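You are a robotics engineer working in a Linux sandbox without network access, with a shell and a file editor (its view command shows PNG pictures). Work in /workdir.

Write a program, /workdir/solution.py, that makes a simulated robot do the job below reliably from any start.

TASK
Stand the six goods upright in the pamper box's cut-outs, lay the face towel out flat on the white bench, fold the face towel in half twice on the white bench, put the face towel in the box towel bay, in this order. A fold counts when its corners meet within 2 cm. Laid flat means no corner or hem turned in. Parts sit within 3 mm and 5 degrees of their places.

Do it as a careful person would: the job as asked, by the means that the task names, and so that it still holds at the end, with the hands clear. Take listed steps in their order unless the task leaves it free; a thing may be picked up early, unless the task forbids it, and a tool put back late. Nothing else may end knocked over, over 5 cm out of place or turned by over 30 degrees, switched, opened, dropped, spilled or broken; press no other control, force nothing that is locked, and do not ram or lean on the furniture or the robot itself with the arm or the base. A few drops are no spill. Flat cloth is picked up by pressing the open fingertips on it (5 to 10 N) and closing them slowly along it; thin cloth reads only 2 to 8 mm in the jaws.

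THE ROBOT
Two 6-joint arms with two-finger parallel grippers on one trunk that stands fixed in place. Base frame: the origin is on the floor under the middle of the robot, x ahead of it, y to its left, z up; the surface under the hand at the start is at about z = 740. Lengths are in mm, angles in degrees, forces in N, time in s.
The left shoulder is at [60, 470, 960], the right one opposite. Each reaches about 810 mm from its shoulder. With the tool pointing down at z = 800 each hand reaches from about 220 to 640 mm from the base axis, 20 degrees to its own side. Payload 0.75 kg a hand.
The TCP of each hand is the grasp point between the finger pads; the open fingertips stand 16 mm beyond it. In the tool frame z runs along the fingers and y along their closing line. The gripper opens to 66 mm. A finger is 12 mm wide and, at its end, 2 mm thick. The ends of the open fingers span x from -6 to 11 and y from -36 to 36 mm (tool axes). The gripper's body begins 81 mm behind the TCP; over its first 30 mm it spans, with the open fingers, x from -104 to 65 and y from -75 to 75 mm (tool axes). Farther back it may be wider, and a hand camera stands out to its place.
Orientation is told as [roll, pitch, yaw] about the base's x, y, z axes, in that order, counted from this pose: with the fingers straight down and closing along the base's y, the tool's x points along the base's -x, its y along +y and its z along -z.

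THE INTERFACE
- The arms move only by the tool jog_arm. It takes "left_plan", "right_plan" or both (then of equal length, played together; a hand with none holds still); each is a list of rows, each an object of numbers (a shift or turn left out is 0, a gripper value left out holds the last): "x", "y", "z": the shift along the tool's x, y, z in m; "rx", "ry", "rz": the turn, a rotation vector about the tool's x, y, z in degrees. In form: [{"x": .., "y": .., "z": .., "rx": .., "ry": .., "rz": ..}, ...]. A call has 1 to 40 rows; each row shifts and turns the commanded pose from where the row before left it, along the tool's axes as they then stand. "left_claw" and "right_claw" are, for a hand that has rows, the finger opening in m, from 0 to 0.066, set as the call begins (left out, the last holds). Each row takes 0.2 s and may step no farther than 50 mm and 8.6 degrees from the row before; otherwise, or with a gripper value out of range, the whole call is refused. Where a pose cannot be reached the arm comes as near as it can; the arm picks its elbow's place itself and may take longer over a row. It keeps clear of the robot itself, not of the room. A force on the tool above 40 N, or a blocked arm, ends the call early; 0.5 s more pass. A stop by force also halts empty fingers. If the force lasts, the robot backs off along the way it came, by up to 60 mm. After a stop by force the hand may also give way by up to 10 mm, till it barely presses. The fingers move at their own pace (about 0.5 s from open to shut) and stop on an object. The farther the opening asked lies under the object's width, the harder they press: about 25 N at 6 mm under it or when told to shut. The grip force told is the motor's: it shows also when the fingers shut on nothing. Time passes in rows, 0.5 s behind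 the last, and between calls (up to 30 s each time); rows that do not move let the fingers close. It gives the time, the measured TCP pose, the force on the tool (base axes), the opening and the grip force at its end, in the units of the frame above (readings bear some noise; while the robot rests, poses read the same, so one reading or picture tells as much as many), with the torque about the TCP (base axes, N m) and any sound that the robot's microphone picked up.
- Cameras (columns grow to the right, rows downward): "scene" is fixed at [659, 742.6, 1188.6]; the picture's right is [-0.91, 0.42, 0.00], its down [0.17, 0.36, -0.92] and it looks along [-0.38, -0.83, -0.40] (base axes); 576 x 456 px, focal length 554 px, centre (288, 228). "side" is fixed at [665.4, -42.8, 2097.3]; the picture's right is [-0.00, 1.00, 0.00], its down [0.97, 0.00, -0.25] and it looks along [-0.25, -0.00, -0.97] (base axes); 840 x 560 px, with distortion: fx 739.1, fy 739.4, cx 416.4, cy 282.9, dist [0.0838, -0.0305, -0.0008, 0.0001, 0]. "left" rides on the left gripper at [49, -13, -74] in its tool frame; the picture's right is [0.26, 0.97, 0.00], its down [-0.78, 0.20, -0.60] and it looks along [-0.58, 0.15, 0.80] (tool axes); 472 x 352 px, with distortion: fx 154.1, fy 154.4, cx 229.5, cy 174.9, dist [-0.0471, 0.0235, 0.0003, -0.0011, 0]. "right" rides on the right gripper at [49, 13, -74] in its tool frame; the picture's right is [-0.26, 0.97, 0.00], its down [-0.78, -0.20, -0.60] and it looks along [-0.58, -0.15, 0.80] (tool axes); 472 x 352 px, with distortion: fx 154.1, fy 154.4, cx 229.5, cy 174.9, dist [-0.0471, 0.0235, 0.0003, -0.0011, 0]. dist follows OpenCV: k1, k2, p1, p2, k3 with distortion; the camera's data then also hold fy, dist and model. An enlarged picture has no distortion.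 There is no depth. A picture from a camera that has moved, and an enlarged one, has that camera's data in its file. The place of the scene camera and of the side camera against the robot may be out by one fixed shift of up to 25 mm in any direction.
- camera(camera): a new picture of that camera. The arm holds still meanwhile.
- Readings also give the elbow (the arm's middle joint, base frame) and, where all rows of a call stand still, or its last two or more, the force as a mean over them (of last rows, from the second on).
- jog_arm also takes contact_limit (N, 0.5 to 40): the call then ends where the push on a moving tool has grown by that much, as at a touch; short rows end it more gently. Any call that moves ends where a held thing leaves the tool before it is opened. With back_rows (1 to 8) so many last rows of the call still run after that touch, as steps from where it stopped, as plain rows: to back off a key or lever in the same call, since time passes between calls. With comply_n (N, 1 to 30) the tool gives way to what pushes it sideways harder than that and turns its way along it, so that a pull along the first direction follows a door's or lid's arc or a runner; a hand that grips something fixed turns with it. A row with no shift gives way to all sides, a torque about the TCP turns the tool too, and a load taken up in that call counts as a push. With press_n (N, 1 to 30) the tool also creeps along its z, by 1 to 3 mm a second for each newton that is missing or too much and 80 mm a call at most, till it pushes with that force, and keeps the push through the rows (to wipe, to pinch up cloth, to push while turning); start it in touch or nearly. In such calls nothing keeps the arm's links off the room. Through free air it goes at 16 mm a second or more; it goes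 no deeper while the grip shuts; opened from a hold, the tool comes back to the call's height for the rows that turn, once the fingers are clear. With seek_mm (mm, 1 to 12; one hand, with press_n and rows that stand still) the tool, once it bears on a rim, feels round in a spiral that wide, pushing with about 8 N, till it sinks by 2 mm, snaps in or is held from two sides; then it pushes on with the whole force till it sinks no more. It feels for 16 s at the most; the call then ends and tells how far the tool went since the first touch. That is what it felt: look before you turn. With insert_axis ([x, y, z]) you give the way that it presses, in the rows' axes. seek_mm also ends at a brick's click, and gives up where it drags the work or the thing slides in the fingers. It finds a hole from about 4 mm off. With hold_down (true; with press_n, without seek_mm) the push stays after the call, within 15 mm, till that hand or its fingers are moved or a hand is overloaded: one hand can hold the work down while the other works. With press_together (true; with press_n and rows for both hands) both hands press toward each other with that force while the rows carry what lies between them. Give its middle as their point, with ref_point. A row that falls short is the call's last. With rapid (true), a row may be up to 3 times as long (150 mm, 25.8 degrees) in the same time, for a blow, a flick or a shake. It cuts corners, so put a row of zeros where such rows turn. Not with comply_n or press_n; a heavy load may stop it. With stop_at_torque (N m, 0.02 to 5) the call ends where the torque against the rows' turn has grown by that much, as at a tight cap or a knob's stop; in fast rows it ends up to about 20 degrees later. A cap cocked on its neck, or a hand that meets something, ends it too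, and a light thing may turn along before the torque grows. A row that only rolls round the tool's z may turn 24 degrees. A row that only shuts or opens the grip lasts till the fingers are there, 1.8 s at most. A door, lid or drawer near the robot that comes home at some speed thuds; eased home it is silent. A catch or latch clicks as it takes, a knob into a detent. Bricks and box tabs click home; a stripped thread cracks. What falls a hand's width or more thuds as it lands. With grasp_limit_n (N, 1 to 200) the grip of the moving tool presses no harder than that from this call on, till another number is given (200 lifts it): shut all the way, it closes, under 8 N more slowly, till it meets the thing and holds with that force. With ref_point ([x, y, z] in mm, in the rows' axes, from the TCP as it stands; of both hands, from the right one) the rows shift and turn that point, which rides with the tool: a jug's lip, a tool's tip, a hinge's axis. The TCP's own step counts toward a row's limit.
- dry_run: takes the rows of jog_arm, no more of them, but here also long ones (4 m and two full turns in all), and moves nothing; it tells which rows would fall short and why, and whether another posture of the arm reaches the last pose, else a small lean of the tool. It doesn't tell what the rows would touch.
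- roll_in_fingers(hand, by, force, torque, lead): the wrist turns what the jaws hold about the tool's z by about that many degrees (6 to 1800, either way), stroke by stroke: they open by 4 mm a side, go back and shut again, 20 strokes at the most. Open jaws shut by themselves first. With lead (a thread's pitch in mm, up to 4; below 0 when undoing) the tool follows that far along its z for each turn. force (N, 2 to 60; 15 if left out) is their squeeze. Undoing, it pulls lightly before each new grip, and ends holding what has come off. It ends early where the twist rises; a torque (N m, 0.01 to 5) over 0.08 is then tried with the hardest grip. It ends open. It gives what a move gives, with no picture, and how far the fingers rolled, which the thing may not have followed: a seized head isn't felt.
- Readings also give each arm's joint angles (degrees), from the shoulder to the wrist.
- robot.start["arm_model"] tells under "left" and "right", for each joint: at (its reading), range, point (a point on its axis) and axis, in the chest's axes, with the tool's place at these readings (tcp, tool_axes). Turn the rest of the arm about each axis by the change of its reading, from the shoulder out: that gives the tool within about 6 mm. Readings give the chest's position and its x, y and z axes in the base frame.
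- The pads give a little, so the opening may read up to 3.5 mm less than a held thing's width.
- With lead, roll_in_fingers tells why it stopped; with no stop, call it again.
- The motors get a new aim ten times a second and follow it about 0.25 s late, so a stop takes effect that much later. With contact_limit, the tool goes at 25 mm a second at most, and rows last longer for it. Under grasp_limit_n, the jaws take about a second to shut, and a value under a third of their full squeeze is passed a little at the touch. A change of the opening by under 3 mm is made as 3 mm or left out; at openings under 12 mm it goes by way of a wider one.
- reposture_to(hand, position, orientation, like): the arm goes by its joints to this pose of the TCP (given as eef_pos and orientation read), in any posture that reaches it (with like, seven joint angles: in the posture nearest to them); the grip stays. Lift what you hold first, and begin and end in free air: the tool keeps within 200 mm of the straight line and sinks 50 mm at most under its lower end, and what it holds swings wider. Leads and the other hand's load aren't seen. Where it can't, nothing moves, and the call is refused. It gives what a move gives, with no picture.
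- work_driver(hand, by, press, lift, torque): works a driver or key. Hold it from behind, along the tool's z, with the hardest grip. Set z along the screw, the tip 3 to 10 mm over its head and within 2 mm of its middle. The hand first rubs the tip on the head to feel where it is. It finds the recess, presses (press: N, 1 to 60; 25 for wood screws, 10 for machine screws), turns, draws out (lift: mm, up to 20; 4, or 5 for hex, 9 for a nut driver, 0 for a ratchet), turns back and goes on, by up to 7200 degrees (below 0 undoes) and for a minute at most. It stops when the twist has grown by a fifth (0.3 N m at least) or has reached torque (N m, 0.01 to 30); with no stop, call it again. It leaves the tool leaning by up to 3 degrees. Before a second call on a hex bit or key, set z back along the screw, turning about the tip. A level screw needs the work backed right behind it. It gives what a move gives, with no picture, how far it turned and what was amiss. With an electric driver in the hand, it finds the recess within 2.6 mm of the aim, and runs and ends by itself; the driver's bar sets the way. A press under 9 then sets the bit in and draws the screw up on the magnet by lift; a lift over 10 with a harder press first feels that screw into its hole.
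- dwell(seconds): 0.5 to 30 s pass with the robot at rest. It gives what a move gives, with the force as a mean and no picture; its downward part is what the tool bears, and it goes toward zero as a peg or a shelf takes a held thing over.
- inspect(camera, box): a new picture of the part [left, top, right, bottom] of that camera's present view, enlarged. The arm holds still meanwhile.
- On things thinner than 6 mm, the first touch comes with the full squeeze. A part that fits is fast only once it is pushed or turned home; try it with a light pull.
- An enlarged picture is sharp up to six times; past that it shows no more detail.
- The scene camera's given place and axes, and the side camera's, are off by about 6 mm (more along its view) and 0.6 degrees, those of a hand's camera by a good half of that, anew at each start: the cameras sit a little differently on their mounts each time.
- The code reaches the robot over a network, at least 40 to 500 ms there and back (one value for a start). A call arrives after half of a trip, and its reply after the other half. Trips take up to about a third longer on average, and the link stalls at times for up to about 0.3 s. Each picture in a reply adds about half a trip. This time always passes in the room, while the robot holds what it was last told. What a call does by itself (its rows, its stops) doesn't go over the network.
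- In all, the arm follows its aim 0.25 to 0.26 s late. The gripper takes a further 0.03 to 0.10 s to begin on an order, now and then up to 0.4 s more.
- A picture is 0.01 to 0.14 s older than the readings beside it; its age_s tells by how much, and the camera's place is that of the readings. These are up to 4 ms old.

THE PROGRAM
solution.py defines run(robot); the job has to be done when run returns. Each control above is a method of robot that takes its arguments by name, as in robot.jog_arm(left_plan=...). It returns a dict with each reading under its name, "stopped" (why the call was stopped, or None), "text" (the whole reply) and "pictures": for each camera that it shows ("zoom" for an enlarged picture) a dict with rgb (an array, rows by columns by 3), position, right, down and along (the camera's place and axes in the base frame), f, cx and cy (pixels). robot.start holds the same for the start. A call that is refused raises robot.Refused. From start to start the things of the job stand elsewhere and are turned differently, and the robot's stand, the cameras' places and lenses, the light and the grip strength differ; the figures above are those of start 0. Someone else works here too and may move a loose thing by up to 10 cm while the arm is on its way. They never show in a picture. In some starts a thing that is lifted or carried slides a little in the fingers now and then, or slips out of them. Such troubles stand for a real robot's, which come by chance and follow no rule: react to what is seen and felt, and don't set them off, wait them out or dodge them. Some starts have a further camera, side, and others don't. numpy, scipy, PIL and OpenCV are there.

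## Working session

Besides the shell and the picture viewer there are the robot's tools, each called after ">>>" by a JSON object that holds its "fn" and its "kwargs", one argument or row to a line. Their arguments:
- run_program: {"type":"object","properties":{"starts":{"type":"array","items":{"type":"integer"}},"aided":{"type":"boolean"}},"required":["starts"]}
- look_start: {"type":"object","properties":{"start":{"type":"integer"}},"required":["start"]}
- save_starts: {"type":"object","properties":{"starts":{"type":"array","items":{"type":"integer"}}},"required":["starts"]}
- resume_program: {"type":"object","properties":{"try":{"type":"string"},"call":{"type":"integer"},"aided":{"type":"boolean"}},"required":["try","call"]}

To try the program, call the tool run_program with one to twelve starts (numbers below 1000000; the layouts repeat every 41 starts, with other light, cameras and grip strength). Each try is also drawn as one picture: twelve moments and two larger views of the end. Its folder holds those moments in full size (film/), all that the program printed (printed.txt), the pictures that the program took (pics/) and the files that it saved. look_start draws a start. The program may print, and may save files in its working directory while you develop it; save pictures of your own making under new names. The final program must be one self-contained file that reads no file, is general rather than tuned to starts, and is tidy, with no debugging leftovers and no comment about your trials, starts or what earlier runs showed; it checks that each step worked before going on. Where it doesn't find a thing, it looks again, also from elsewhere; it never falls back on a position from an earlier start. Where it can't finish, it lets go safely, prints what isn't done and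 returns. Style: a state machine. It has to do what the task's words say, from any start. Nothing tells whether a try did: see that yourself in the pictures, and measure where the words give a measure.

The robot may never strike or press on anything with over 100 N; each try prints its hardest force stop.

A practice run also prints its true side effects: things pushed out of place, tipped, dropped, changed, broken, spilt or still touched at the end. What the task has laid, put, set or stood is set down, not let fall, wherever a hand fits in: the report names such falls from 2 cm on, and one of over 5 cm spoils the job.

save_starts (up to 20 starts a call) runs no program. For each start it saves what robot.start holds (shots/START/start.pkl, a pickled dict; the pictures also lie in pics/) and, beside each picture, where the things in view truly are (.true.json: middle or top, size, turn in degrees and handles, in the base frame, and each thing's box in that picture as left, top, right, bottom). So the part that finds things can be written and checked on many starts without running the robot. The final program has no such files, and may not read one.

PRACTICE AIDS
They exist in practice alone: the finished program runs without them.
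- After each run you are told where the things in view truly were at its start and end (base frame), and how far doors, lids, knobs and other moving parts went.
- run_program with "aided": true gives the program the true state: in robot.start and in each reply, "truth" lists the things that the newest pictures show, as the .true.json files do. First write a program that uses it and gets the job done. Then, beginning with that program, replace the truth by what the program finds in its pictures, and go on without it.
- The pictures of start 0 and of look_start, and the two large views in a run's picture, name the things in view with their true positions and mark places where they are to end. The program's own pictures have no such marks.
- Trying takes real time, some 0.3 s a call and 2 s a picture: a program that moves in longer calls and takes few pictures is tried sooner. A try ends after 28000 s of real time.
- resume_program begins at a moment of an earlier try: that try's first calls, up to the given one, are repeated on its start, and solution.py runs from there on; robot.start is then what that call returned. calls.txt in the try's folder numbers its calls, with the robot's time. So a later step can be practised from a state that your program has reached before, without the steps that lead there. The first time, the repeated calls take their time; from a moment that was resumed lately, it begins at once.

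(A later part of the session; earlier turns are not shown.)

```bash
cd /workdir && cat src/70_goods*.py; cat f2.py; python3 - 095 < f2.py
```

```text
# ------------------------------------------------------------------ the goods

HIGH = 900.0
CLEAR = 0.32


def resting(arm):
    return tool([300, 430 * arm.side, 1020], 0)


class Packing:
    """The states that put the goods into the box. Each gives the next state."""

    def obstacles(self, but=None):
        goods = {**self.loose, **{good: self.box @ good.seat for good in self.seated}}
        return [(BOX, self.box)] + [(good, T) for good, T in goods.items() if good is not but]

    def rest(self, *arms):
        """Lift the hands away to their own sides."""
        places = {arm: resting(arm) for arm in arms or self.rig.arms}
        away = {arm: T for arm, T in places.items() if abs(difference(arm.goal, T)).max() > 10}
        if away:
            self.rig.travel(away, HIGH + 20, 40)

    def view_of(self, arm, spot, height, aside=0.0, tilt=0.0):
        """A pose from which the hand's camera sees a spot of the bench clear of the fingers."""
        facing = arm.bearing(spot) + aside
        tilts = sorted(range(-15, 50, 5), key=lambda other: abs(other - tilt))
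        back = toward(facing) * (height - BENCH)
        poses = [tool(at_height(spot, height) - back * np.tan(np.radians(t)), facing, t) for t in tilts]
        return max(poses, key=lambda T: min(arm.ease(T), 8))

    def views_of(self, points, count, height, arms=None):
        """Look at the points from so many places, with one hand after the other."""
        plans, views = vantages(arms or self.rig.arms, points, count, height), []
        for arm in sorted(self.rig.arms, key=lambda arm: arm.side * arm.goal[1, 3]):
            for T in sorted((T for chosen, T in plans if chosen is arm), key=lambda T: arm.joints(T)[5]):
                self.rest(*[other for other in self.rig.arms if other is not arm])
                self.rig.travel({arm: T}, HIGH - 40, 40, {arm: 66})
                views.append(self.rig.look(arm, points))
        return views

    def calibrate(self):
        """Find the cameras on their mounts and the joints' offsets, by looking at the fingers and the box."""
        rig = self.rig
        rig.resync(*rig.arms)
        rig.travel({arm: tool([330, 360 * arm.side, 1030], 0) for arm in rig.arms}, HIGH, claws=dict.fromkeys(rig.arms, 66))
        views = {arm: [rig.look(arm)] for arm in rig.arms}
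        guess = None
        for x, y, facing in ((350, -250, 50), (420, -150, 10), (300, -100, 30), (480, -250, 60)):
            rig.travel({rig.right: tool([x, y, 1030], facing, 15)}, HIGH)
            view = rig.look(rig.right)
            views[rig.right].append(view)
            sighted = (sight_box(view, T, 3.5) for T in box_guesses(views[rig.right]))
            guess = next((upright(at_height(T[:3, 3], BENCH), yaw_of(T)) for T in sighted if T is not None), None)
            if guess is not None:
                break
        if guess is None:
            raise Trouble("the box is not to be seen")
        sightings = []
        for arm in (rig.right, rig.left):
            spot = apply(guess, [0, 45, 0])
            for height, aside, tilt in ((1000, 0, 0), (930, 50, 10), (900, 0, 35), (930, -50, 10), (1060, -20, 30), (960, 25, 20)):
                rig.travel({arm: self.view_of(arm, spot, height, aside * -arm.side, tilt)}, HIGH)
                views[arm].append(rig.look(arm))
            self.rest(arm)
            if fit_camera(arm, views[arm]) < 0.5:
                raise Trouble("the fingers are not to be seen")
            sighted = [(view, sight_box(view, guess, 3.5)) for view in views[arm][-6:]]
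            found = [(view, inverse(view.eye) @ T) for view, T in sighted if T is not None]
            if len(found) < 4:
                raise Trouble("the box was not seen often enough")
            sightings += found
        self.box, misses = fit_joints(sightings, guess)
        log("calib", len(sightings), abs(misses).max(1), rig.left.offsets, rig.right.offsets)
        if np.percentile(abs(misses).max(1), 80) > 8:
            raise Trouble("the views of the box disagree")
        rig.resync(*rig.arms)
        self.home = self.box
        for arm in rig.arms:
            views[arm][0].locate()
        self.front = min(front_edge([views[arm][0] for arm in rig.arms]), footprint(self.box)[:, 0].min())
        log("front", self.front)
        return self.survey

    def see_box(self, view, others=()):
        """Bring the box's pose up to date from a view; gives it as this view has it, or None."""
        others = [*others, *self.obstacles()[1:]]
        T, share, count = fit(BOX, self.box, [view], (6, 6, 1.5, 0.4, 0.4, 2), (8, 5, 3, 2, 2), others)
        log("box", difference(self.box, T), share, count)
        if share < 0.65 or count < 50:
            sighted = (sight_box(view, guess, 1.5, others) for guess in [self.box, *box_guesses([view])])
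            T = next((T for T in sighted if T is not None and lean_of(T) < 3), None)
            if T is None:
                return None
        self.box = upright(at_height(T[:3, 3], BENCH), yaw_of(T))
        return T

    def find_box(self):
        """Look for the box from above: where it was last, then all over the right hand's part of the bench."""
        arm = self.rig.right
        self.rest(self.rig.left)
        for spot in [self.box[:3, 3], *([x, y, BENCH] for x, y in product((400, 560), (-100, -400, 100)))]:
            self.rig.travel({arm: self.view_of(arm, spot, 1000)}, HIGH + 20)
            if self.see_box(self.rig.look(arm)) is not None:
                return
        raise Trouble("the box is not to be seen")

    def seek(self, good, views, in_box=False):
        """Find a good in the views and keep its pose; a doubtful find is looked at again from close by."""
        T, merit = find_good(good, views, self.box, self.obstacles(good), in_box)
        log("found", good.name, T, merit)
        if T is not None and (merit < 0.55 or lies(T)):
            close = self.views_of(self.around(good, T, 45), 2, 940, [self.rig.right])
            T, merit = find_good(good, views + close, self.box, self.obstacles(good), in_box)
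            if T is None:
                singly = (find_good(good, [view], self.box, self.obstacles(good), in_box) for view in close)
                T = next((T for T, merit in singly if merit > 0.6), None)
            log("again", good.name, T, merit)
        if T is not None:
            flipped = T @ pose(UP * good.height) @ about(0, 180)
            ways = [T, flipped] if lies(T) and len(good.solids) == 1 else [T]
            self.loose[good] = min(ways, key=lambda T: np.linalg.norm(T[:3, 3] - self.taken_at))

    def survey(self):
        """Find the box and all goods that are not in their cut-outs, looking farther afield if need be."""
        arm, views = self.rig.right, []
        self.look_again, self.loose = self.survey, {}
        self.find_box()
        rounds = [[(430, -180, 30, 10), (480, -420, 0, 10), (250, -420, 0, 0), (250, -200, 20, 0)],
                  [(590, -170, 25, 30), (600, -400, 0, 25), (480, -600, -15, 10), (260, -600, -20, 0)],
                  [(400, 0, 50, 15), (280, -40, 40, 0), (500, 30, 45, 35), (330, 140, 60, 30)], []]
        for stops in rounds:
            for x, y, facing, tilt in stops:
                self.rig.travel({arm: tool([x, y, 1010], facing, tilt)}, HIGH, claws={arm: 66})
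                views.append(self.rig.look(arm))
            if not stops:
                views = self.views_of(footprint(self.box) + UP * 20, 3, 980, [arm])
            for good in GOODS[::-1]:
                if good not in self.seated and good not in self.loose:
                    self.seek(good, views, not stops)
            if len(self.loose) + len(self.seated) == len(GOODS):
                return self.choose
        raise Trouble("not all goods are to be seen")

    def nearer_place(self, goods):
        """Where the box can slide past these {good: pose} so that its empty cut-outs are in easy reach."""
        arm, best = self.rig.right, (np.inf, self.box)
        seats = np.array([good.seat[:3, 3] for good in GOODS if good not in self.seated])
        for x, y in product(range(-180, 21, 20), range(-240, 1, 20)):
            end = shifted(self.box, [x, y, 0])
            holes = apply(end, seats)
            far = np.maximum([arm.distance(hole) - 600 for hole in holes], 0)
            cost = (far ** 2).mean() / 10 + np.hypot(x, y) / 4
            steady = holes[:, 0].min() > self.front + 10 and footprint(end)[:, 0].min() > max(200, self.front - 70)
            if cost < best[0] and (steady or x == y == 0) and slide_is_free(self.box, end, goods):
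                if x == y == 0 or wall_grasp(arm, self.box, end, [*goods.items()])[1] is not None:
                    best = (cost, end)
        return best

    def free_spots(self, good):
        """Places on the bench, in easy reach and away from all else, to stand a good on."""
        spots = [[x, y, BENCH] for x in range(340, 541, 50) for y in range(-540, -200, 40)]
        things = self.obstacles(good)
        rooms = [min(clearance(np.array([spot]) + UP * 15, things), 90) - 0.1 * (spot[1] + 540) for spot in spots]
        return [pose(spots[k]) for k in np.argsort(rooms)[::-1][:2]]

    def choose(self):
        """Take the next good, low ones first; before that bring the box within reach."""
        arm = self.rig.right
        waiting = [good for good in GOODS if good in self.loose]
        if not waiting:
            self.check_seats(self.seated)
            return self.return_box if self.stowed else self.park_box
        good = waiting[0]
        far = arm.distance(apply(self.box, good.seat[:3, 3]))
        if far > 645:
            end = self.nearer_place(self.loose)[1]
            if arm.distance(apply(end, good.seat[:3, 3])) < far - 25:
                self.box_target = end
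                return self.shift_box
        if far > 690:
            without = {good: self.nearer_place({g: T for g, T in self.loose.items() if g is not good})[0] for good in waiting}
            good = min(without, key=without.get)
            far = arm.distance(apply(self.box, good.seat[:3, 3]))
        self.good, self.to_box = good, far <= 690
        return self.pick

    def plan_carry(self):
        """Plan the way into the cut-out or, where one grasp won't do for that, to a free spot. Tells if there is one."""
        arm, good = self.rig.right, self.good
        start, obstacles, spots = self.loose[good], self.obstacles(good), self.free_spots(good)
        plan = best_carry(arm, good, start, [self.box @ good.seat], obstacles) if self.to_box else (np.inf,)
        if plan[0] > (40 if good in self.restood else 28):
            self.to_box = False
            plan = best_carry(arm, good, start, spots, obstacles)
        if plan[1] is None and lies(start):
            middle = floor_at(self.box, apply(start, UP * good.height / 2))
            turns = [about(2, arm.bearing(spot[:3, 3]) - heading(start[:3, 2])) for spot in spots]
            plan = best_carry(arm, good, start, [S @ R @ shifted(start, -middle) for S, R in zip(spots, turns)], obstacles)
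        if plan[1] is not None:
            log("plan", good.name, self.to_box, plan[0], plan[1].tilt, plan[1].width)
            _, self.grasp, self.loose[good], self.target = plan
        return plan[1] is not None

    def make_room(self):
        """Move what hems a good in: the nearest other good or the box."""
        arm, good = self.rig.right, self.good
        middle = apply(self.loose[good], UP * good.height / 2)
        gaps = [(clearance(middle[None], [thing]), thing[0]) for thing in self.obstacles(good)]
        gap, thing = min((entry for entry in gaps if entry[1] not in self.seated), key=first)
        if gap < 110 and thing is BOX:
            ends = [shifted(self.box, 70 * toward(angle)) for angle in range(0, 360, 30)]
            ends = [T for T in ends if footprint(T)[:, 0].min() > max(200, self.front - 70) and slide_is_free(self.box, T, self.loose)]
            ends = [T for T in ends if clearance(middle[None], [(BOX, T)]) > gap + 30 and T[1, 3] < self.home[1, 3] + 10]
            self.slide_box(sorted(ends, key=lambda T: arm.distance(T[:3, 3])))
            return self.pick
        if gap < 110:
            self.good, self.to_box = thing, False
            if self.plan_carry():
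                return self.pick
        raise Trouble(f"there is no way to take the {good.name}")

    def shift_box(self):
        self.slide_box([self.box_target])
        return self.choose

    def slide_box(self, ends):
        """Hold the box by a long wall and slide it to the first of these poses to which the hand can bring it."""
        rig, arm = self.rig, self.rig.right
        goods = self.obstacles()[1:]
        for _ in range(4):
            before = self.box
            holds = ((end, wall_grasp(arm, before, end, goods)[1]) for end in ends)
            end, hold = next((pair for pair in holds if pair[1] is not None), (None, None))
            if hold is None:
                raise Trouble("there is no way to hold the box")
            rig.travel({arm: shifted(before @ hold, UP * 75)}, HIGH, claws={arm: 40})
            seen = self.see_box(rig.look(arm))
            if seen is None:
                self.find_box()
            elif np.linalg.norm(seen[:3, 3] - before[:3, 3]) < 10:
                break
        else:
            raise Trouble("the box does not stay where it is")
        hand = seen @ hold
        rig.move({arm: [shifted(hand, UP * 22)]}, 18, {arm: WALL_OPENING})
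        arm.learn(0.6)
        rig.move({arm: [hand]}, 8)
        rig.grip({arm: 0})
        log("wall", difference(hand, arm.now), arm.opening)
        if not 1.5 < arm.opening < 8:
            raise Trouble("the fingers missed the box's wall")
        held = inverse(arm.now) @ seen
        try:
            rig.move({arm: [shifted(end @ inverse(held), UP * 2)]}, 14)
        finally:
            self.box = upright(at_height((arm.now @ held)[:3, 3], BENCH), yaw_of(arm.now @ held))
        log("slid", end, self.box)
        rig.grip({arm: WALL_OPENING})
        rig.shift(arm, UP * 80)
        if self.see_box(rig.look(arm)) is None:
            self.find_box()
        log("slid to", self.box)
        if np.linalg.norm(self.box[:3, 3] - end[:3, 3]) > 25:
            raise Trouble("the box did not come along")

    def around(self, good, T, margin):
        """Corners of the space that a good takes at pose T, with a margin."""
        side = 2 * (good.radius + margin)
        return apply(T, np.vstack([level(oblong(side, side), z) for z in (-margin, good.height + margin)]))

    def headroom(self, a, b, but=None):
        """The top of what stands near the way from a to b."""
        way = np.linspace(a[:2], b[:2], 30)
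        tops = [apply(T, UP * good.height)[2] for good, T in self.obstacles(but)[1:]
                if np.linalg.norm(way - T[:2, 3], axis=1).min() < 95]
        return max([BENCH + WALL_TOP + 2, *tops])

    def pick(self):
        """Look at the good from close by, take it and lift it."""
        rig, arm, good = self.rig, self.rig.right, self.good
        for _ in range(3):
            if not self.plan_carry():
                return self.make_room
            start = self.loose[good]
            hand = start @ self.grasp.pose
            top = self.headroom(start[:3, 3], start[:3, 3])
            rig.travel({arm: shifted(hand, UP * (top + 42 - hand[2, 3]))}, HIGH, claws={arm: 66})
            view = rig.look(arm, self.around(good, start, 14))
            guesses = [upright(start[:3, 3], yaw) @ pose(axes=start[:3, :3]) for yaw in (0, -8, 8)]
            seen, share = settle(good, guesses, [view], 10, self.obstacles(good))
            log("close", good.name, difference(start, seen), share)
            if share < CLEAR:
                raise Trouble(f"the {good.name} is not where it was")
            self.loose[good] = seen
            if self.grasp.cost(arm, seen, self.obstacles(good)) < np.inf:
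                break
        else:
            raise Trouble(f"the {good.name} could not be made out")
        rig.move({arm: [shifted(seen @ self.grasp.pose, UP * (good.height - good.grip + 18))]}, 14, {arm: self.grasp.opening})
        arm.learn(0.6)
        seen, share = settle(good, [seen], [rig.look(arm, self.around(good, seen, 10))], 4, self.obstacles(good))
        log("last", difference(self.loose[good], seen), share)
        if share < CLEAR - 0.04:
            raise Trouble(f"the {good.name} is no longer where it was")
        hand = seen @ self.grasp.pose
        rig.move({arm: [shifted(hand, UP * (good.height - good.grip + 10)), hand]}, 6)
        rig.correct([arm], 3)
        log("at grasp", difference(hand, arm.now))
        rig.grip({arm: 0})
        log("gripped", arm.opening, self.grasp.width)
        if not -5 < arm.opening - self.grasp.width < 2:
            raise Trouble(f"the fingers missed the {good.name}")
        slip = difference(arm.now, hand)
        self.held = pose(slip[:3] * [1, 0, 1]) @ inverse(self.grasp.pose)
        self.taken_at = self.loose.pop(good)[:3, 3]
        return self.insert if self.to_box else self.set_down

    def carry(self, T):
        """Carry the held good, low over what is in the way, to pose T."""
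        arm = self.rig.right
        foot = self.headroom((arm.now @ self.held)[:3, 3], T[:3, 3]) + 22
        hand = T @ inverse(self.held)
        self.rig.travel({arm: hand}, foot + hand[2, 3] - T[2, 3], 20)

    def see_held(self):
        """Bring up to date how the good sits in the fingers."""
        arm, good = self.rig.right, self.good
        if arm.opening < self.grasp.width - 8:
            raise Trouble(f"the {good.name} slipped out of the fingers")
        view = self.rig.look(arm, self.around(good, arm.now @ self.held, 10))
        log("held", good.name, difference(self.held, in_fingers(good, self.held, view)))
        self.held = in_fingers(good, self.held, view)

    def insert(self):
        """Dip the held good's foot into its cut-out, slide it to the wall, set it upright and lower it."""
        rig, arm, good = self.rig, self.rig.right, self.good
        depth = INSERT_TOP - HOLE_FLOOR
        seat, found_from_above = inverse(self.box) @ self.target, False
        for attempt in range(6):
            before = self.box
            if self.grasp.cost(arm, before @ seat, self.obstacles()[1:]) == np.inf:
                raise Trouble(f"the cut-out for the {good.name} is out of reach")
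            self.carry(shifted(before @ seat, UP * (depth + 22)))
            self.see_held()
            box = self.see_box(rig.look(arm), [(good, arm.now @ self.held)])
            if box is None and found_from_above:
                box = before
            found_from_above = box is None
            if box is None:
                self.find_box()
            if box is None or np.linalg.norm(apply(box, seat[:3, 3]) - apply(before, seat[:3, 3])) > 20:
                continue
            mouth = upright(apply(box @ seat, UP * depth), yaw_of(box @ seat))
            entry, way = tilted_entry(arm, good, mouth, self.held, self.obstacles())
            back = inverse(self.held)
            for height in (12, 6):
                rig.move({arm: [shifted(entry, UP * height - 3 * way) @ back]}, 6)
                log("hover", difference(arm.goal @ self.held, arm.now @ self.held))
                arm.learn(0.5)
            rig.move({arm: [shifted(entry, -UP * 3 - 3 * way) @ back]}, 3, press=0.3)
            log("dipped", difference(shifted(entry, -3 * way), arm.now @ self.held))
            rig.shift(arm, 7 * way, 2, press=0.3)
            log("wall", difference(entry, arm.now @ self.held))
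            rig.move({arm: [shifted(mouth, -UP * 7 + 2 * way) @ back]}, 3, press=0.3)
            off = difference(mouth, arm.now @ self.held)
            log("upright", attempt, good.name, off)
            if off[2] < -3.5:
                rig.move({arm: [upright(at_height((arm.now @ self.held)[:3, 3], mouth[2, 3] - depth), yaw_of(mouth)) @ back]}, 3, press=0.3)
                off = difference(mouth, arm.now @ self.held)
                log("bottom", good.name, off)
                if off[2] < 8 - depth:
                    break
            rig.move({arm: [shifted(arm.now, UP * (25 - off[2]))]}, 6)
        else:
            raise Trouble(f"the {good.name} does not go into its cut-out")
        rig.grip({arm: self.grasp.opening})
        rig.shift(arm, UP * 75, 14)
        self.seated.append(good)
        self.held = None
        self.check_seats([good])
        return self.choose

    def check_seats(self, goods):
        """See, from where the hand is or else from above, that these goods stand home in their cut-outs."""
        arm = self.rig.right

        def shows_home(good):
            T, share, count = fit(good, box @ good.seat, [view], (1, 1, 5, 1, 1, 1), others=self.obstacles(good))
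            log("seated", good.name, difference(box @ good.seat, T), share, count)
            return share > 0.4 and count > 20 and difference(box @ good.seat, T)[2] < 6

        for aside in (0, 40, -40, 80, None):
            view = self.rig.look(arm)
            box = self.see_box(view)
            goods = [good for good in goods if box is None or not shows_home(good)]
            if not goods:
                return
            if aside is not None:
                self.rig.travel({arm: self.view_of(arm, apply(self.box, [0, 70, 0]), 950, aside)}, HIGH, claws={arm: 66})
        if box is not None:
            self.seated = [good for good in self.seated if good not in goods]
        raise Trouble(f"the {goods[0].name} is not to be seen in its cut-out")

    def set_down(self):
        """Set the held good down on the bench."""
        rig, arm, good = self.rig, self.rig.right, self.good
        self.carry(shifted(self.target, UP * 25))
        self.see_held()
        hand = self.target @ inverse(self.held)
        rig.move({arm: [shifted(hand, UP * 9)]}, 6)
        arm.learn(0.6)
        rig.move({arm: [hand]}, 3, press=0.3)
        self.loose[good] = pose(at_height((arm.now @ self.held)[:3, 3], self.target[2, 3]), self.target[:3, :3])
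        self.restood.add(good)
        self.held = None
        rig.grip({arm: self.grasp.opening})
        rig.shift(arm, UP * 75, 14)
        return self.finish if self.failure else self.choose

    def put_back(self):
        """Lift the held good clear and choose a free spot for it."""
        arm = self.rig.right
        self.rig.shift(arm, UP * max(0, BENCH + 70 - (arm.now @ self.held)[2, 3]), 8)
        cost, self.target = self.grasp.easiest(arm, self.free_spots(self.good), self.obstacles())
        return self.set_down

    def park_box(self):
        """Slide the box to the right, so that both hands have room for the towel."""
        self.look_again = self.park_box
        arm, goods = self.rig.right, self.obstacles()[1:]
        self.find_box()
        places = [upright([x, -410, BENCH], yaw_of(self.box)) for x in np.arange(max(self.front + 140, 380), 600, 25)]
        places.sort(key=lambda T: min(wall_grasp(arm, self.box, T, goods)[0], 500) / 4 - stow_route(arm, T)[0])
        self.slide_box(places)
        self.rest(arm)
        return self.inspect_towel

    def return_box(self):
        """Slide the box back to where it stood."""
        self.look_again = self.return_box
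        self.find_box()
        if np.linalg.norm(self.box[:3, 3] - self.home[:3, 3]) > 38:
            shifts = [size * toward(angle) for size in (0, 15, 30) for angle in (-135, -90, 180)]
            self.slide_box([shifted(self.home, shift) for shift in shifts[2:]])
            return self.return_box
        return self.finish
import glob,re,ast,sys,numpy as np
np.set_printoptions(linewidth=200,suppress=True,precision=1)
def corners(l):
    m=re.search(r'T (\[\[.*\]\])',l);return np.array(ast.literal_eval(m[1].replace(' ',',')),float)
rows=[]
for d in sorted(sum([glob.glob(f'runs/{a}*') for a in sys.argv[1:]],[])):
    L=open(d+'/log.txt').read().splitlines();st='';C=None;var=''
    for l in L:
        w=l.split()
        if w[2]=='==': st=w[3]
        if w[2]=='variant': var=w[3]
        if w[2]=='shape' and '| T' in l: C=corners(l)
        if w[2]=='fold1': F=corners(l);e1=l[l.find('ERR')+16:]
        if w[2]=='before' and w[3]=='1': B=C
        if w[2]=='pinched': jaw=re.findall(r'\[(-?[\d.]+) (\S+)\]',l[:l.index('|')]) if '|' in l else ''
        if w[2]=='fold2' and 'SPREAD' in l:
            A=corners(l);near=np.argsort(B[:,0]);n=near[:2][np.argsort(B[near[:2],2])];f=near[2:][np.argsort(B[near[2:],2])]
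            a=B[f[0]]-B[n[0]];a[2]=0;a/=np.linalg.norm(a);M=np.array([a,np.cross([0,0,1],a)]).T
            r=np.r_[(B[n[1]]-B[n[0]])@M,(B[f[1]]-B[f[0]])@M,(A[f[1]]-A[f[0]])@M,(A[n[1]]-A[f[0]])@M,(A[n[0]]-A[f[0]])@M,np.linalg.norm((A[:,None]-A)[...,:2],axis=2).max()]
            rows.append(r);print(d[5:8],d[14:],var,e1,'near',r[:2].round(),'far',r[2:4].round(),'-> 2nd',r[4:6].round(),'3rd',r[6:8].round(),'top',r[8:10].round(),r[10].round(1),'lean',w[3],jaw[-1])
R=np.array(rows);R=R[R[:,10]<30];print('mean',R.mean(0));print('sd',R.std(0))
X=np.c_[R[:,:4]-R[:,:4].mean(0),np.ones(len(R))]
for name,y in (('3rd-top x',R[:,6]-R[:,8]),('3rd-top y',R[:,7]-R[:,9]),('top x',R[:,8]),('top y',R[:,9]),('spread',R[:,10])):
    c=np.linalg.lstsq(X,y,rcond=None)[0];print(name,np.round(c*10)/10,'res',(y-X@c).std().round(1))
095 122  [4.0 16.0] [-2.0 10.0] near [14. -3.] far [9. 3.] -> 2nd [9. 3.] 3rd [12.  0.] top [ 3. 19.] 21.0 lean 0 ('4.0', '33.3]')
095 122  [8.32 9.74] [-9.83 5.32] near [11. -7.] far [5. 9.] -> 2nd [8. 4.] 3rd [21. 10.] top [-1. 24.] 25.8 lean 0 ('6.4', '9.7]')
095 74  [-7.33 7.7] [-5.04 0.79] near [6. 7.] far [1. 5.] -> 2nd [1. 4.] 3rd [16. -3.] top [-2.  1.] 18.4 lean 24 ('4.5', '29.1]')
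095 74  [6.28 11.85] [8.14 5.81] near [12. -5.] far [ 5. -9.] -> 2nd [ 5. -9.] 3rd [15. -5.] top [-4. 11.] 24.8 lean 16 ('4.9', '6.4]')
095 75  [3.11 5.95] [-5.96 2.11] near [ 6. -1.] far [2. 6.] -> 2nd [ 5. -0.] 3rd [14. -5.] top [-4.  9.] 22.2 lean 16 ('7.0', '7.8]')
095 75  [-0.35 11.99] [-2.15 4.94] near [10.  2.] far [6. 3.] -> 2nd [6. 3.] 3rd [6. 1.] top [-8.  8.] 15.8 lean 0 ('4.3', '19.3]')
095 76  [1.24 11.98] [-6.86 7.14] near [12.  0.] far [7. 8.] -> 2nd [6. 6.] 3rd [11.  2.] top [-3.  8.] 15.5 lean 0 ('3.6', '29.2]')
095 76  [-1.39 11.96] [-8.06 1.74] near [10.  2.] far [1. 8.] -> 2nd [6. 3.] 3rd [15.  5.] top [-3. 14.] 19.6 lean 0 ('6.0', '8.6]')
095 76  [-2.31 12.95] [-9.14 5.79] near [11.  4.] far [ 5. 10.] -> 2nd [10.  5.] 3rd [8. 1.] top [-8. 13.] 20.0 lean 24 ('7.1', '5.6]')
095 77  [-6.21 10.88] [-4.08 3.92] near [10.  6.] far [4. 5.] -> 2nd [4. 4.] 3rd [9. 5.] top [-9.  9.] 18.1 lean 0 ('6.0', '7.5]')
095 77  [0.4 14.03] [-3.38 8.86] near [13.  1.] far [8. 4.] -> 2nd [7. 3.] 3rd [11.  4.] top [-5. 11.] 16.8 lean 8 ('6.2', '4.6]')
095 78  [1.75 17.94] [-4.58 10.2] near [18. -0.] far [11.  5.] -> 2nd [11.  4.] 3rd [11.  1.] top [-7. 11.] 20.6 lean 24 ('4.6', '7.7]')
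095 78  [1.6 19.04] [-14.25 11.7] near [17. -1.] far [11. 17.] -> 2nd [13. 12.] 3rd [17. 12.] top [-4. 11.] 21.4 lean 0 ('5.6', '6.4]')
095 79  [-4.07 10.98] [-5.04 6.97] near [11.  5.] far [6. 4.] -> 2nd [7. 3.] 3rd [16.  6.] top [ 2. 14.] 17.0 lean 0 ('4.9', '20.4]')
095 79  [-5.36 9.81] [-7.21 5.74] near [8. 6.] far [6. 8.] -> 2nd [7. 7.] 3rd [15. -1.] top [-4.  6.] 20.2 lean 24 ('4.4', '31.4]')
095 80  [2.96 18.01] [-9.02 8.98] near [17. -3.] far [ 8. 10.] -> 2nd [12.  6.] 3rd [20.  5.] top [-1. 23.] 27.5 lean 0 ('6.3', '9.1]')
095 80  [5.45 12.26] [-5.31 6.77] near [10. -3.] far [6. 5.] -> 2nd [6. 5.] 3rd [12. 10.] top [ 1. 17.] 17.0 lean 0 ('4.3', '24.6]')
095 93  [-5.05 11.98] [-5.01 2.98] near [9. 7.] far [3. 5.] -> 2nd [3. 5.] 3rd [7. 1.] top [-7. 10.] 17.5 lean 8 ('4.2', '28.6]')
095 93  [-3.79 16.84] [-10.22 4.53] near [15.  3.] far [ 5. 10.] -> 2nd [9. 6.] 3rd [15.  4.] top [-3.  8.] 18.4 lean 16 ('4.4', '28.9]')
095 93  [-3.83 10.06] [-0.97 2.02] near [7. 7.] far [1. 1.] -> 2nd [2. 1.] 3rd [8. 3.] top [-10.   8.] 18.7 lean 24 ('6.4', '7.5]')
095 96  [-3.17 9.95] [-4.05 2.93] near [9. 4.] far [3. 3.] -> 2nd [3. 3.] 3rd [12.  3.] top [-6.  8.] 19.2 lean 8 ('3.6', '32.6]')
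095 96  [2.84 16.03] [-8.13 12.92] near [16. -2.] far [12.  9.] -> 2nd [11.  9.] 3rd [12. -1.] top [ 3. 11.] 15.0 lean 16 ('6.1', '10.1]')
095 99  [4.84 18.35] [-1.51 7.92] near [17. -4.] far [7. 1.] -> 2nd [8. 0.] 3rd [12. -3.] top [-4. 12.] 21.9 lean 16 ('5.8', '2.8]')
095 99  [-0.45 16.02] [-13.49 4.8] near [14.  1.] far [ 3. 14.] -> 2nd [ 8. 10.] 3rd [11.  6.] top [-1. 13.] 14.3 lean 0 ('4.2', '27.2]')
mean [11.8  1.1  5.6  6.   6.9  4.  12.8  2.5 -3.5 11.7 19.5]
sd [3.5 3.9 3.  4.9 3.1 3.9 3.7 4.3 3.5 5.  3.3]
3rd-top x [ 0.2 -0.1 -0.5  0.1 16.3] res 3.2
3rd-top y [-0.   0.8  0.1  0.3 -9.2] res 3.5
top x [-0.3 -0.5  0.3  0.2 -3.5] res 2.9
top y [ 0.2 -0.9 -0.4  0.2 11.7] res 3.5
spread [ 0.  -0.5 -0.2 -0.1 19.5] res 2.7
```

```bash
cd /workdir && grep -v "^ *[0-9.]* *[0-9.]* *\(towel\)" runs/095_start82/log.txt | cut -c1-220 | head -120
```

```text
  0     0 start 
  0     0 == calibrate 
 33    55 calib 12 [1.21 0.78 0.71 2.61 1.25 0.7 0.93 3.3 1.3 2.13 2.9 1.78] [0.13 0.17 -0.01 0.61 -0.35 1.57] [0.23 0.11 0.08 -0.7 -0.85 -2.64]
 35    58 front 222
 35    58 == survey 
 37    61 box [0.43 0.16 0.01 -0.04 0.14 -0.01] 1.00 603
 45    72 found salts tube [391.1 -355.0 740.0 yaw 0.0 lean 0.0] 0.76
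 45    72 found bath oil bottle [567.3 -234.3 740.0 yaw 51.6 lean 0.0] 0.79
 45    72 found lip balm [312.3 -233.0 740.0 yaw 0.0 lean 0.0] 0.75
 45    72 found guest soap [629.5 -283.9 740.0 yaw 114.9 lean 0.0] 0.84
 45    72 found beeswax candle [473.8 -353.9 740.0 yaw 7.3 lean 0.0] 0.69
 45    72 found butter tin [280.0 -388.4 740.0 yaw 0.0 lean 0.0] 0.68
 45    72 == choose 
 45    72 == shift_box 
 47    82 box [-2.17 -1.76 -0.09 -0.11 0.07 0.09] 1.00 343
 50    86 wall [-1.37 -0.59 1.49 -0.12 -0.12 0.16] 3.70
 51    88 slid [387.0 -46.0 740.0 yaw -106.9 lean 0.0] [391.8 -48.5 740.0 yaw -107.8 lean 0.0]
 54    91 box [-3.17 1.05 0.14 0.07 0.18 -0.33] 0.98 304
 54    91 slid to [393.8 -45.8 740.0 yaw -108.2 lean 0.0]
 54    91 == choose 
 54    91 == shift_box 
 56    93 box [0.3 -0.1 -0.09 0.06 0.13 0.05] 0.98 345
 59    97 wall [1.4 0.85 0.41 -0.14 0.09 0.28] 3.70
 60    98 slid [393.8 -85.8 740.0 yaw -108.2 lean 0.0] [390.8 -81.7 740.0 yaw -107.2 lean 0.0]
 63   101 box [-1.37 -0.25 -0.31 0.09 0.17 0.16] 0.99 345
 63   101 slid to [390.9 -80.3 740.0 yaw -107.0 lean 0.0]
 63   101 == choose 
 63   101 == pick 
 63   101 plan butter tin True 15.69 24 50.00
 65   106 close butter tin [0.34 -1.29 0.0 0.0 0.0 0.0] 0.70
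 67   107 last [-0.04 0.4 0.0 0.0 0.0 0.0] 0.66
 68   109 at grasp [0.06 0.38 0.57 -0.27 0.11 0.3]
 69   110 gripped 48.70 50.00
 69   110 == insert 
 71   117 held butter tin [-1.49 0.02 -0.6 0.38 1.13 0.0]
 72   117 box [2.35 1.63 0.09 -0.05 0.17 -0.07] 0.90 156
 73   118 hover [-0.1 1.75 1.0 0.39 -0.11 -0.13]
 74   120 hover [-0.56 0.27 -2.3 -0.35 0.22 0.3]
 75   121 dipped [-1.7 1.26 -6.11 -0.24 0.01 0.44]
 76   122 wall [-1.66 0.86 -5.91 -0.05 0.41 -0.23]
 77   124 upright 0 butter tin [-2.21 0.58 -10.47 -0.24 0.54 -0.2]
 78   125 bottom butter tin [-1.34 -0.0 -16.66 -0.07 0.13 -0.5]
 81   128 box [-0.18 0.3 0.41 -0.0 0.02 -0.06] 1.00 138
 81   128 seated butter tin [0.25 0.3 -0.06 0.35 0.84 -0.06] 0.79 144
 81   128 == choose 
 81   128 == pick 
 81   128 plan beeswax candle True 10.45 8 43.99
 83   132 close beeswax candle [-0.37 -0.43 0.0 0.0 0.0 1.01] 0.66
 85   134 last [0.01 0.14 0.0 0.0 0.0 -0.19] 0.60
 86   136 at grasp [-0.21 1.4 1.31 0.01 0.15 0.06]
 87   137 gripped 43.10 43.99
 87   137 == insert 
 89   141 held beeswax candle [0.26 -0.04 -1.35 0.05 -0.6 0.11]
 90   141 box [1.02 -0.89 0.29 -0.17 0.23 0.23] 0.99 213
 91   143 hover [-1.8 1.28 -1.6 0.24 0.21 0.26]
 92   144 hover [-0.73 0.64 -1.85 0.02 0.08 -0.17]
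 93   145 dipped [-1.91 0.5 -5.12 -0.16 0.41 -0.24]
 94   146 wall [-0.64 -1.89 -5.93 -0.36 0.32 -0.28]
 95   148 upright 0 beeswax candle [-1.3 0.75 -8.93 -0.33 0.37 -0.02]
 96   150 bottom beeswax candle [-1.25 0.85 -17.03 -0.23 0.26 0.0]
 99   153 box [-0.37 0.15 0.31 0.03 0.13 -0.2] 1.00 292
 99   153 seated beeswax candle [-0.01 -0.15 -1.39 0.32 0.32 0.4] 0.83 100
 99   153 == choose 
 99   153 == pick 
 99   153 plan guest soap True 21.88 8 58.00
101   155 close guest soap [2.77 -0.36 0.0 0.0 0.0 0.09] 0.56
103   157 last [0.03 -0.07 0.0 0.0 0.0 1.28] 0.39
104   159 at grasp [0.75 -1.11 0.18 0.05 0.01 0.2]
105   161 gripped 57.00 58.00
105   161 == insert 
106   165 STOPPED stopped in row 16 (right hand): the held thing left the tool; the commanded pose is now the measured one
106   165 TROUBLE stopped in row 16 (right hand): the held thing left the tool; the commanded pose is now the measured one
106   165 == recover 
110   170 == survey 
112   173 box [-0.94 -0.09 0.25 -0.11 0.07 0.1] 0.99 443
120   184 found salts tube [391.0 -355.2 740.0 yaw 0.0 lean 0.0] 0.80
120   184 found bath oil bottle [567.8 -234.3 740.0 yaw 50.2 lean 0.0] 0.78
120   184 found lip balm [312.4 -233.1 740.0 yaw 0.0 lean 0.0] 0.81
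120   184 found guest soap [592.9 -145.6 769.0 yaw -77.8 lean 90.0] 0.85
124   197 again guest soap [603.2 -191.5 769.0 yaw 104.4 lean 90.0] 0.62
124   197 == choose 
124   197 == pick 
124   197 == make_room 
124   197 plan bath oil bottle False 9.30 8 32.00
124   197 == pick 
124   197 plan bath oil bottle False 9.30 8 32.00
126   206 close bath oil bottle [0.56 -0.53 0.0 0.0 0.0 -3.55] 0.48
128   207 last [-0.5 0.16 0.0 0.0 0.0 3.96] 0.51
129   210 at grasp [2.26 1.01 0.69 0.26 0.07 0.09]
130   212 gripped 31.30 32.00
130   212 == set_down 
132   217 held bath oil bottle [0.04 0.07 -2.72 0.42 0.74 -1.3]
136   224 == choose 
136   224 == pick 
136   224 == make_room 
136   224 TROUBLE there is no way to hold the box
136   224 == recover 
140   228 == survey 
142   232 box [0.09 0.35 0.2 -0.15 0.07 -0.02] 0.98 449
150   243 found salts tube [391.1 -355.0 740.0 yaw 0.0 lean 0.0] 0.84
150   243 found bath oil bottle [536.8 -538.3 740.0 yaw 3.8 lean 0.0] 0.76
150   243 found lip balm [312.2 -232.8 740.0 yaw 0.0 lean 0.0] 0.75
150   243 found guest soap [593.0 -145.6 769.0 yaw -78.2 lean 90.0] 0.82
154   255 again guest soap [592.1 -145.8 769.0 yaw -77.0 lean 90.0] 0.61
154   255 == choose 
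154   255 == pick 
154   255 == make_room 
154   255 TROUBLE there is no way to hold the box
154   255 == recover 
158   261 == survey 
161   270 box [0.11 -0.04 0.35 -0.17 0.01 0.03] 0.98 453
169   280 found salts tube [391.3 -355.2 740.0 yaw 0.0 lean 0.0] 0.84
169   280 found bath oil bottle [536.6 -538.5 740.0 yaw 3.7 lean 0.0] 0.73
169   280 found lip balm [312.4 -233.1 740.0 yaw 0.0 lean 0.0] 0.80
169   280 found guest soap [602.3 -192.5 769.0 yaw 101.0 lean 90.0] 0.80
173   292 again guest soap [603.0 -191.5 769.0 yaw 104.2 lean 90.0] 0.58
173   292 == choose 
173   292 == pick 
173   292 == make_room 
173   292 TROUBLE there is no way to hold the box
```

```bash
cd /workdir && cat src/60_plan*.py; cat src/20_shapes*.py | head -120; ls runs/095_start82 runs/095_start82/film
```

```text
# ------------------------------------------------------------------ choosing grasps

PAD = np.array([2.8, 0.0, 8.0])
GAP = 5.0
WALL_OPENING = 20.0
HAND_BALLS = np.array([[-95, 0, -115, 38], [-50, 0, -128, 24], [0, 52, -78, 33], [0, -52, -78, 33], [52, 0, -78, 28],
                       [0, 0, -85, 38], [0, 0, -130, 40], [0, 0, -170, 42], [0, 35, -30, 28], [0, -35, -30, 28]])
FURNITURE = [(Shape([prism(oblong(3000, 3000), 0, BENCH - 1.5), prism(oblong(340, 1300), 0, 835)], [BOX.edges]), pose())]


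@lru_cache(maxsize=None)
def hand_points(opening):
    """Points on the outside of the fingers, the gripper's body and the camera."""
    points = []
    for z in (16, 12, 8, 4, 0, -6, -12, -20, -30, -45, -60, -75):
        back = 16 - z
        for x in np.linspace(-1.4 - 0.36 * back, 8.3 + 0.2 * back, 3):
            points += [[x, side * (opening / 2 + out), z] for side in (-1, 1) for out in (0, min(2.1 + 0.45 * back, 42))]
    points += [[x, y, -81] for x in np.linspace(-104, 65, 9) for y in np.linspace(-75, 75, 8)]
    points += [[x, y, z] for x, z in ((40, -66), (72, -80), (80, -110)) for y in (-35, -12, 12, 35)]
    return np.array(points)


def clearance(points, obstacles):
    """About how far the points keep off the (shape, pose)s."""
    least = np.inf
    for shape, T in obstacles:
        local = apply(inverse(T), points)
        least = min(least, *[(local @ planes[:, :3].T + planes[:, 3]).max(1).min() for planes in shape.solids])
    return least


def off_body(T):
    """How far the hand keeps off the robot's own base."""
    x, _, z = apply(T, HAND_BALLS[:, :3]).T
    return (np.hypot(np.maximum(x - 165, 0), np.maximum(z - 833, 0)) - HAND_BALLS[:, 3]).min()


def room_along(routes):
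    """How far the two arms keep off each other at the least on their {arm: poses}, gone leg by leg together."""
    radii = np.concatenate([HAND_BALLS[:, 3], np.full(4, 42)])
    tracks = []
    for arm, route in routes.items():
        poses = [arm.leg(A, B)(share) for A, B in zip(route, route[1:]) for share in np.linspace(0, 1, 9)]
        tracks.append(np.array([np.vstack([apply(T, HAND_BALLS[:, :3]), arm.forearm(T)]) for T in poses]))
    return (np.linalg.norm(tracks[0][:, :, None] - tracks[1][:, None], axis=-1) - radii - radii[:, None]).min()


def vantages(arms, points, count, height):
    """So many (arm, pose)s that between them show all the points steeply and from different sides."""
    options, middle = [], points.mean(0)
    for arm, x, y, aside in product(arms, (-140, -50, 40, 130), range(-200, 201, 80), range(-135, 136, 45)):
        place = at_height(middle + [x, y, 0], height)
        T = arm.reaching(place, arm.bearing(place) + aside)
        if place[0] > 260 and arm.ease(T) > 3:
            eye = T @ arm.camera
            pixels = arm.lens.project(apply(inverse(eye), points))
            shown = ((pixels > 10) & (pixels < arm.lens.size - 10)).all(1)
            shown &= ~hidden(apply(inverse(T), points), arm.camera[:3, 3], fingers(66.0).solids, 4)
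            steep = np.clip((unit(eye[:3, 3] - points)[:, 2] - 0.55) / 0.3, 0, 1)
            options.append((shown * steep * (1 - abs(aside) / 1500), arm, T, eye[:3, 3]))
    need, chosen = np.ones(len(points)), []
    for _ in range(count):
        worth, *choice = max(options, key=lambda option: need @ option[0])
        options = [option for option in options if np.linalg.norm(option[3] - choice[2]) > 100] or options
        need *= 1 - 0.8 * worth
        chosen.append(choice[:2])
    return chosen


class Grasp:
    """A way to hold a good: the tool's pose in the good's frame."""

    def __init__(self, good, facing, tilt):
        self.good, self.tilt = good, tilt
        self.width = good.width(facing)
        self.opening = min(66.0, round(self.width + 2 * GAP))
        self.pose = tool(UP * good.grip, facing, tilt) @ pose(-PAD)

    def cost(self, arm, T, obstacles):
        """How awkward it is to hold the good like this at pose T; infinite if it can't be done."""
        hand = T @ self.pose
        ease = min(arm.ease(hand), arm.ease(shifted(hand, UP * 40)) + 4)
        if ease < 0 or hand[2, 2] > -0.5:
            return np.inf
        room = clearance(apply(hand, hand_points(self.opening)), obstacles + FURNITURE)
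        if room < 1:
            return np.inf
        aside = abs(wrap(heading(hand[:3, 2] - hand[:3, 0]) - arm.bearing(hand[:3, 3])))
        return 40 / (ease + 2) + 30 / min(room, 12) + aside / 45 + abs(self.tilt - 5) / 15 + (self.width > 55) * 3

    def easiest(self, arm, poses, obstacles):
        """Of these poses of the good and those that look alike, the least awkward: (cost, pose)."""
        alike = [same for T in poses for same in self.good.alike(T)]
        return min(((self.cost(arm, T, obstacles), T) for T in alike), key=first)


def footprint(box):
    return apply(box, level(oblong(200, 330), 0))


def wall_grasp(arm, start, end, obstacles):
    """The easiest hold on a long wall for sliding the box from start to end: (cost, tool in the box's frame)."""
    best = (np.inf, None)
    for x, facing, tilt in product((-98, 98), (90, -90), (0, 10, 20, 30, 40)):
        hold = tool([x, 12, 32], facing, tilt) @ pose(-PAD)
        hands = [T @ hold for T in (start, end)]
        ease = arm.ease_along(hands)
        room = min(clearance(apply(hand, hand_points(WALL_OPENING)), obstacles + FURNITURE) for hand in hands)
        if ease > 0 and room > 3:
            pushing = (end[:3, 3] - start[:3, 3]) @ start[:3, 0] * x < 0
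            best = min(best, (40 / (ease + 2) + 30 / min(room, 12) + tilt / 10 + 2 * pushing, hold), key=first)
    return best


def slide_is_free(start, end, goods):
    """Whether the box, and a finger beside it, keep off these {good: pose} on the way."""
    for good, T in goods.items():
        middle = apply(T, UP * good.height / 2)
        reach = good.radius + lies(T) * good.height / 2
        way = np.linspace(apply(inverse(start), middle), apply(inverse(end), middle), 25)
        gaps = np.linalg.norm(np.maximum(abs(way[:, :2]) - [100, 165], 0), axis=1) - reach
        if gaps.min() < min(18, gaps[0] - 1):
            return False
    return True


def best_carry(arm, good, start, ends, obstacles):
    """The easiest way to take a good from `start` to one of `ends`: (cost, grasp, start, end)."""
    best = (np.inf, None, None, None)
    tilts = range(60, 121, 15) if lies(ends[0]) else (35, 45, 55) if lies(start) else range(0, 65, 8)
    for grasp in [Grasp(good, facing, tilt) for facing in (0, 90)[:1 + (good.period == 180)] for tilt in tilts]:
        effort, pick = grasp.easiest(arm, [start], obstacles)
        if effort < best[0]:
            more, place = grasp.easiest(arm, ends, obstacles)
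            best = min(best, (effort + more, grasp, pick, place), key=first)
    return best


def tilted_entry(arm, good, mouth, held, obstacles):
    """How to dip the good's foot into its cut-out with one side first: its pose, and the way to the wall."""
    if good.period in (90, 180):
        size = np.ptp(good.outline, axis=0)
        ways = [(np.sign(corner), np.sign(corner) * 4 / size) for corner in good.outline]
    else:
        closing = heading(inverse(held)[:2, 1])
        ways = [(toward(closing + a)[:2], toward(closing + a)[:2] * max(0.16, 2.6 / good.radius))
                for a in ((30, -30, 150, -150) if good.period else (0, 180))]
    options = []
    for way, slope in ways:
        low = pose([*max(good.outline, key=lambda corner: corner @ slope), 0])
        entry = mouth @ low @ pose(axes=turn(np.degrees([-slope[1], slope[0], 0]))) @ inverse(low)
        hand = entry @ inverse(held)
        room = clearance(apply(hand, hand_points(round(arm.opening))), obstacles)
        options.append((min(room, 8) + min(arm.ease(hand), 8), entry, mouth[:3, :2] @ way))
    return max(options, key=first)[1:]

# ------------------------------------------------------------------ shapes


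def ring(diameter, sides=40):
    return np.array([toward(360 * k / sides)[:2] for k in range(sides)]) * diameter / 2


def oblong(x, y):
    return np.array([[-x, -y], [x, -y], [x, y], [-x, y]]) / 2


def level(outline, z):
    return np.column_stack([outline, np.full(len(outline), z)])


def hull(points):
    return np.unique(ConvexHull(points).equations.round(4), axis=0)


def prism(outline, low, high):
    return hull(np.vstack([level(outline, low), level(outline, high)]))


def edge(a, b, faces=(UP, UP), crease=True, light=0, bevel=0.0, step=3.0):
    """Points on the edge where two faces meet.

    Without `crease` it shows only as an outline. With light = 1 or -1 the picture is brighter or
    darker on the side to which the second face looks.
    """
    a, b = np.array(a, float), np.array(b, float)
    count = max(1, round(np.linalg.norm(b - a) / step))
    points = a + (np.arange(count)[:, None] + 0.5) / count * (b - a)
    rest = [*unit(b - a), *faces[0], *faces[1], crease, light, bevel]
    return np.column_stack([points, np.tile(rest, (count, 1))])


def side_normals(outline):
    return np.cross(level(unit(np.roll(outline, -1, 0) - outline), 0), UP)


def rim(outline, z, cap=1, side=1, **options):
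    corners = level(outline, z)
    ends = zip(corners, np.roll(corners, -1, 0), side_normals(outline))
    return np.vstack([edge(a, b, (cap * UP, side * n), **options) for a, b, n in ends])


def posts(outline, low, high, **options):
    normals = side_normals(outline)
    corners = zip(outline, np.roll(normals, 1, 0), normals)
    return np.vstack([edge([*c, low], [*c, high], (m, n), len(outline) < 9, **options) for c, m, n in corners])


def hidden(points, eye, solids, margin):
    """Which points lie behind one of the convex solids, grown by the margin."""
    found = np.zeros(len(points), bool)
    for planes in solids:
        depth = points @ planes[:, :3].T + planes[:, 3] - margin
        rate = (eye - points) @ planes[:, :3].T
        cross = -depth / np.where(abs(rate) < 1e-9, 1e-9, rate)
        enter = np.where(rate <= -1e-9, cross, 0).max(1).clip(0)
        leave = np.where(rate > -1e-9, cross, 1).min(1)
        found |= enter < leave
    return found


class Shape:
    """A thing as convex solids that hide and edges that show."""

    def __init__(self, solids, edges):
        self.solids = solids
        self.edges = np.vstack(edges)

    def seen_from(self, eye):
        """The visible edge points, their directions and the directions to their brighter side."""
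        points, along, first, second = np.split(self.edges[:, :12], 4, 1)
        crease, light, bevel = np.split(self.edges[:, 12:], 3, 1)
        ray = eye - points
        front = [(ray * face).sum(1) > 0 for face in (first, second)]
        outline = front[0] != front[1]
        across = unit(np.cross(along, ray))
        across *= np.sign((across * (first + second)).sum(1, keepdims=True))
        core = (first + second) / (1 + (first * second).sum(1, keepdims=True))
        points = points + bevel * (np.where(outline[:, None], across, unit(first + second)) - core)
        shown = outline | (front[0] & (crease[:, 0] > 0))
        shown[shown] = ~hidden(points[shown], eye, self.solids, -0.8)
        return points[shown], along[shown], (light * second)[shown]


class Moved(Shape):
    """A shape as told in another frame."""

    def __init__(self, shape, offset):
        self.shape, self.offset = shape, offset

    def seen_from(self, eye):
        points, along, light = self.shape.seen_from(apply(inverse(self.offset), eye))
        return apply(self.offset, points), along @ self.offset[:3, :3].T, light @ self.offset[:3, :3].T


@lru_cache(maxsize=None)
def fingers(opening):
    """Both fingers in the tool's frame."""
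    body = np.array([[8.3, 0, 16], [-1.4, 0, 16], [8.3, 2.1, 16], [-1.4, 2.1, 16],
                     [20, 0, -45], [-24, 0, -45], [28, 36, -45], [-24, 30, -45],
                     [24, 0, -80], [-40, 0, -80], [36, 60, -80], [-40, 60, -80]])
    lines = np.array([[[7.8, 0, 16], [-0.9, 0, 16], [0, -1, 0]],
                      [[-1.8, 0.1, 15], [-14.5, 3.7, -20], [0, -1, 0]],
                      [[8.5, 2.55, 15], [13.3, 13.4, -9], [1, 0, 0]]])
    solids, edges = [], []
    for mirror in ([1, 1, 1], [1, -1, 1]):
        aside = [0, opening / 2, 0]
        solids.append(hull((body + aside) * mirror))
        for a, b, out in lines:
            edges.append(edge((a + aside) * mirror, (b + aside) * mirror, (-UP, out * mirror), light=1, step=1))
    return Shape(solids, edges)


class Good(Shape):
    """A good as a stack of (outline, foot, top) parts; its frame lies in the middle of its foot.
runs/095_start82:
calls.txt
film
film.png
log.txt
pics
printed.txt
replies.txt
solution.py
states.pkl
views.pkl

runs/095_start82/film:
00_0s.png
01_42s.png
02_82s.png
03_124s.png
04_179s.png
05_262s.png
06_417s.png
07_584s.png
08_774s.png
09_916s.png
10_1075s.png
11_1257s.png
```

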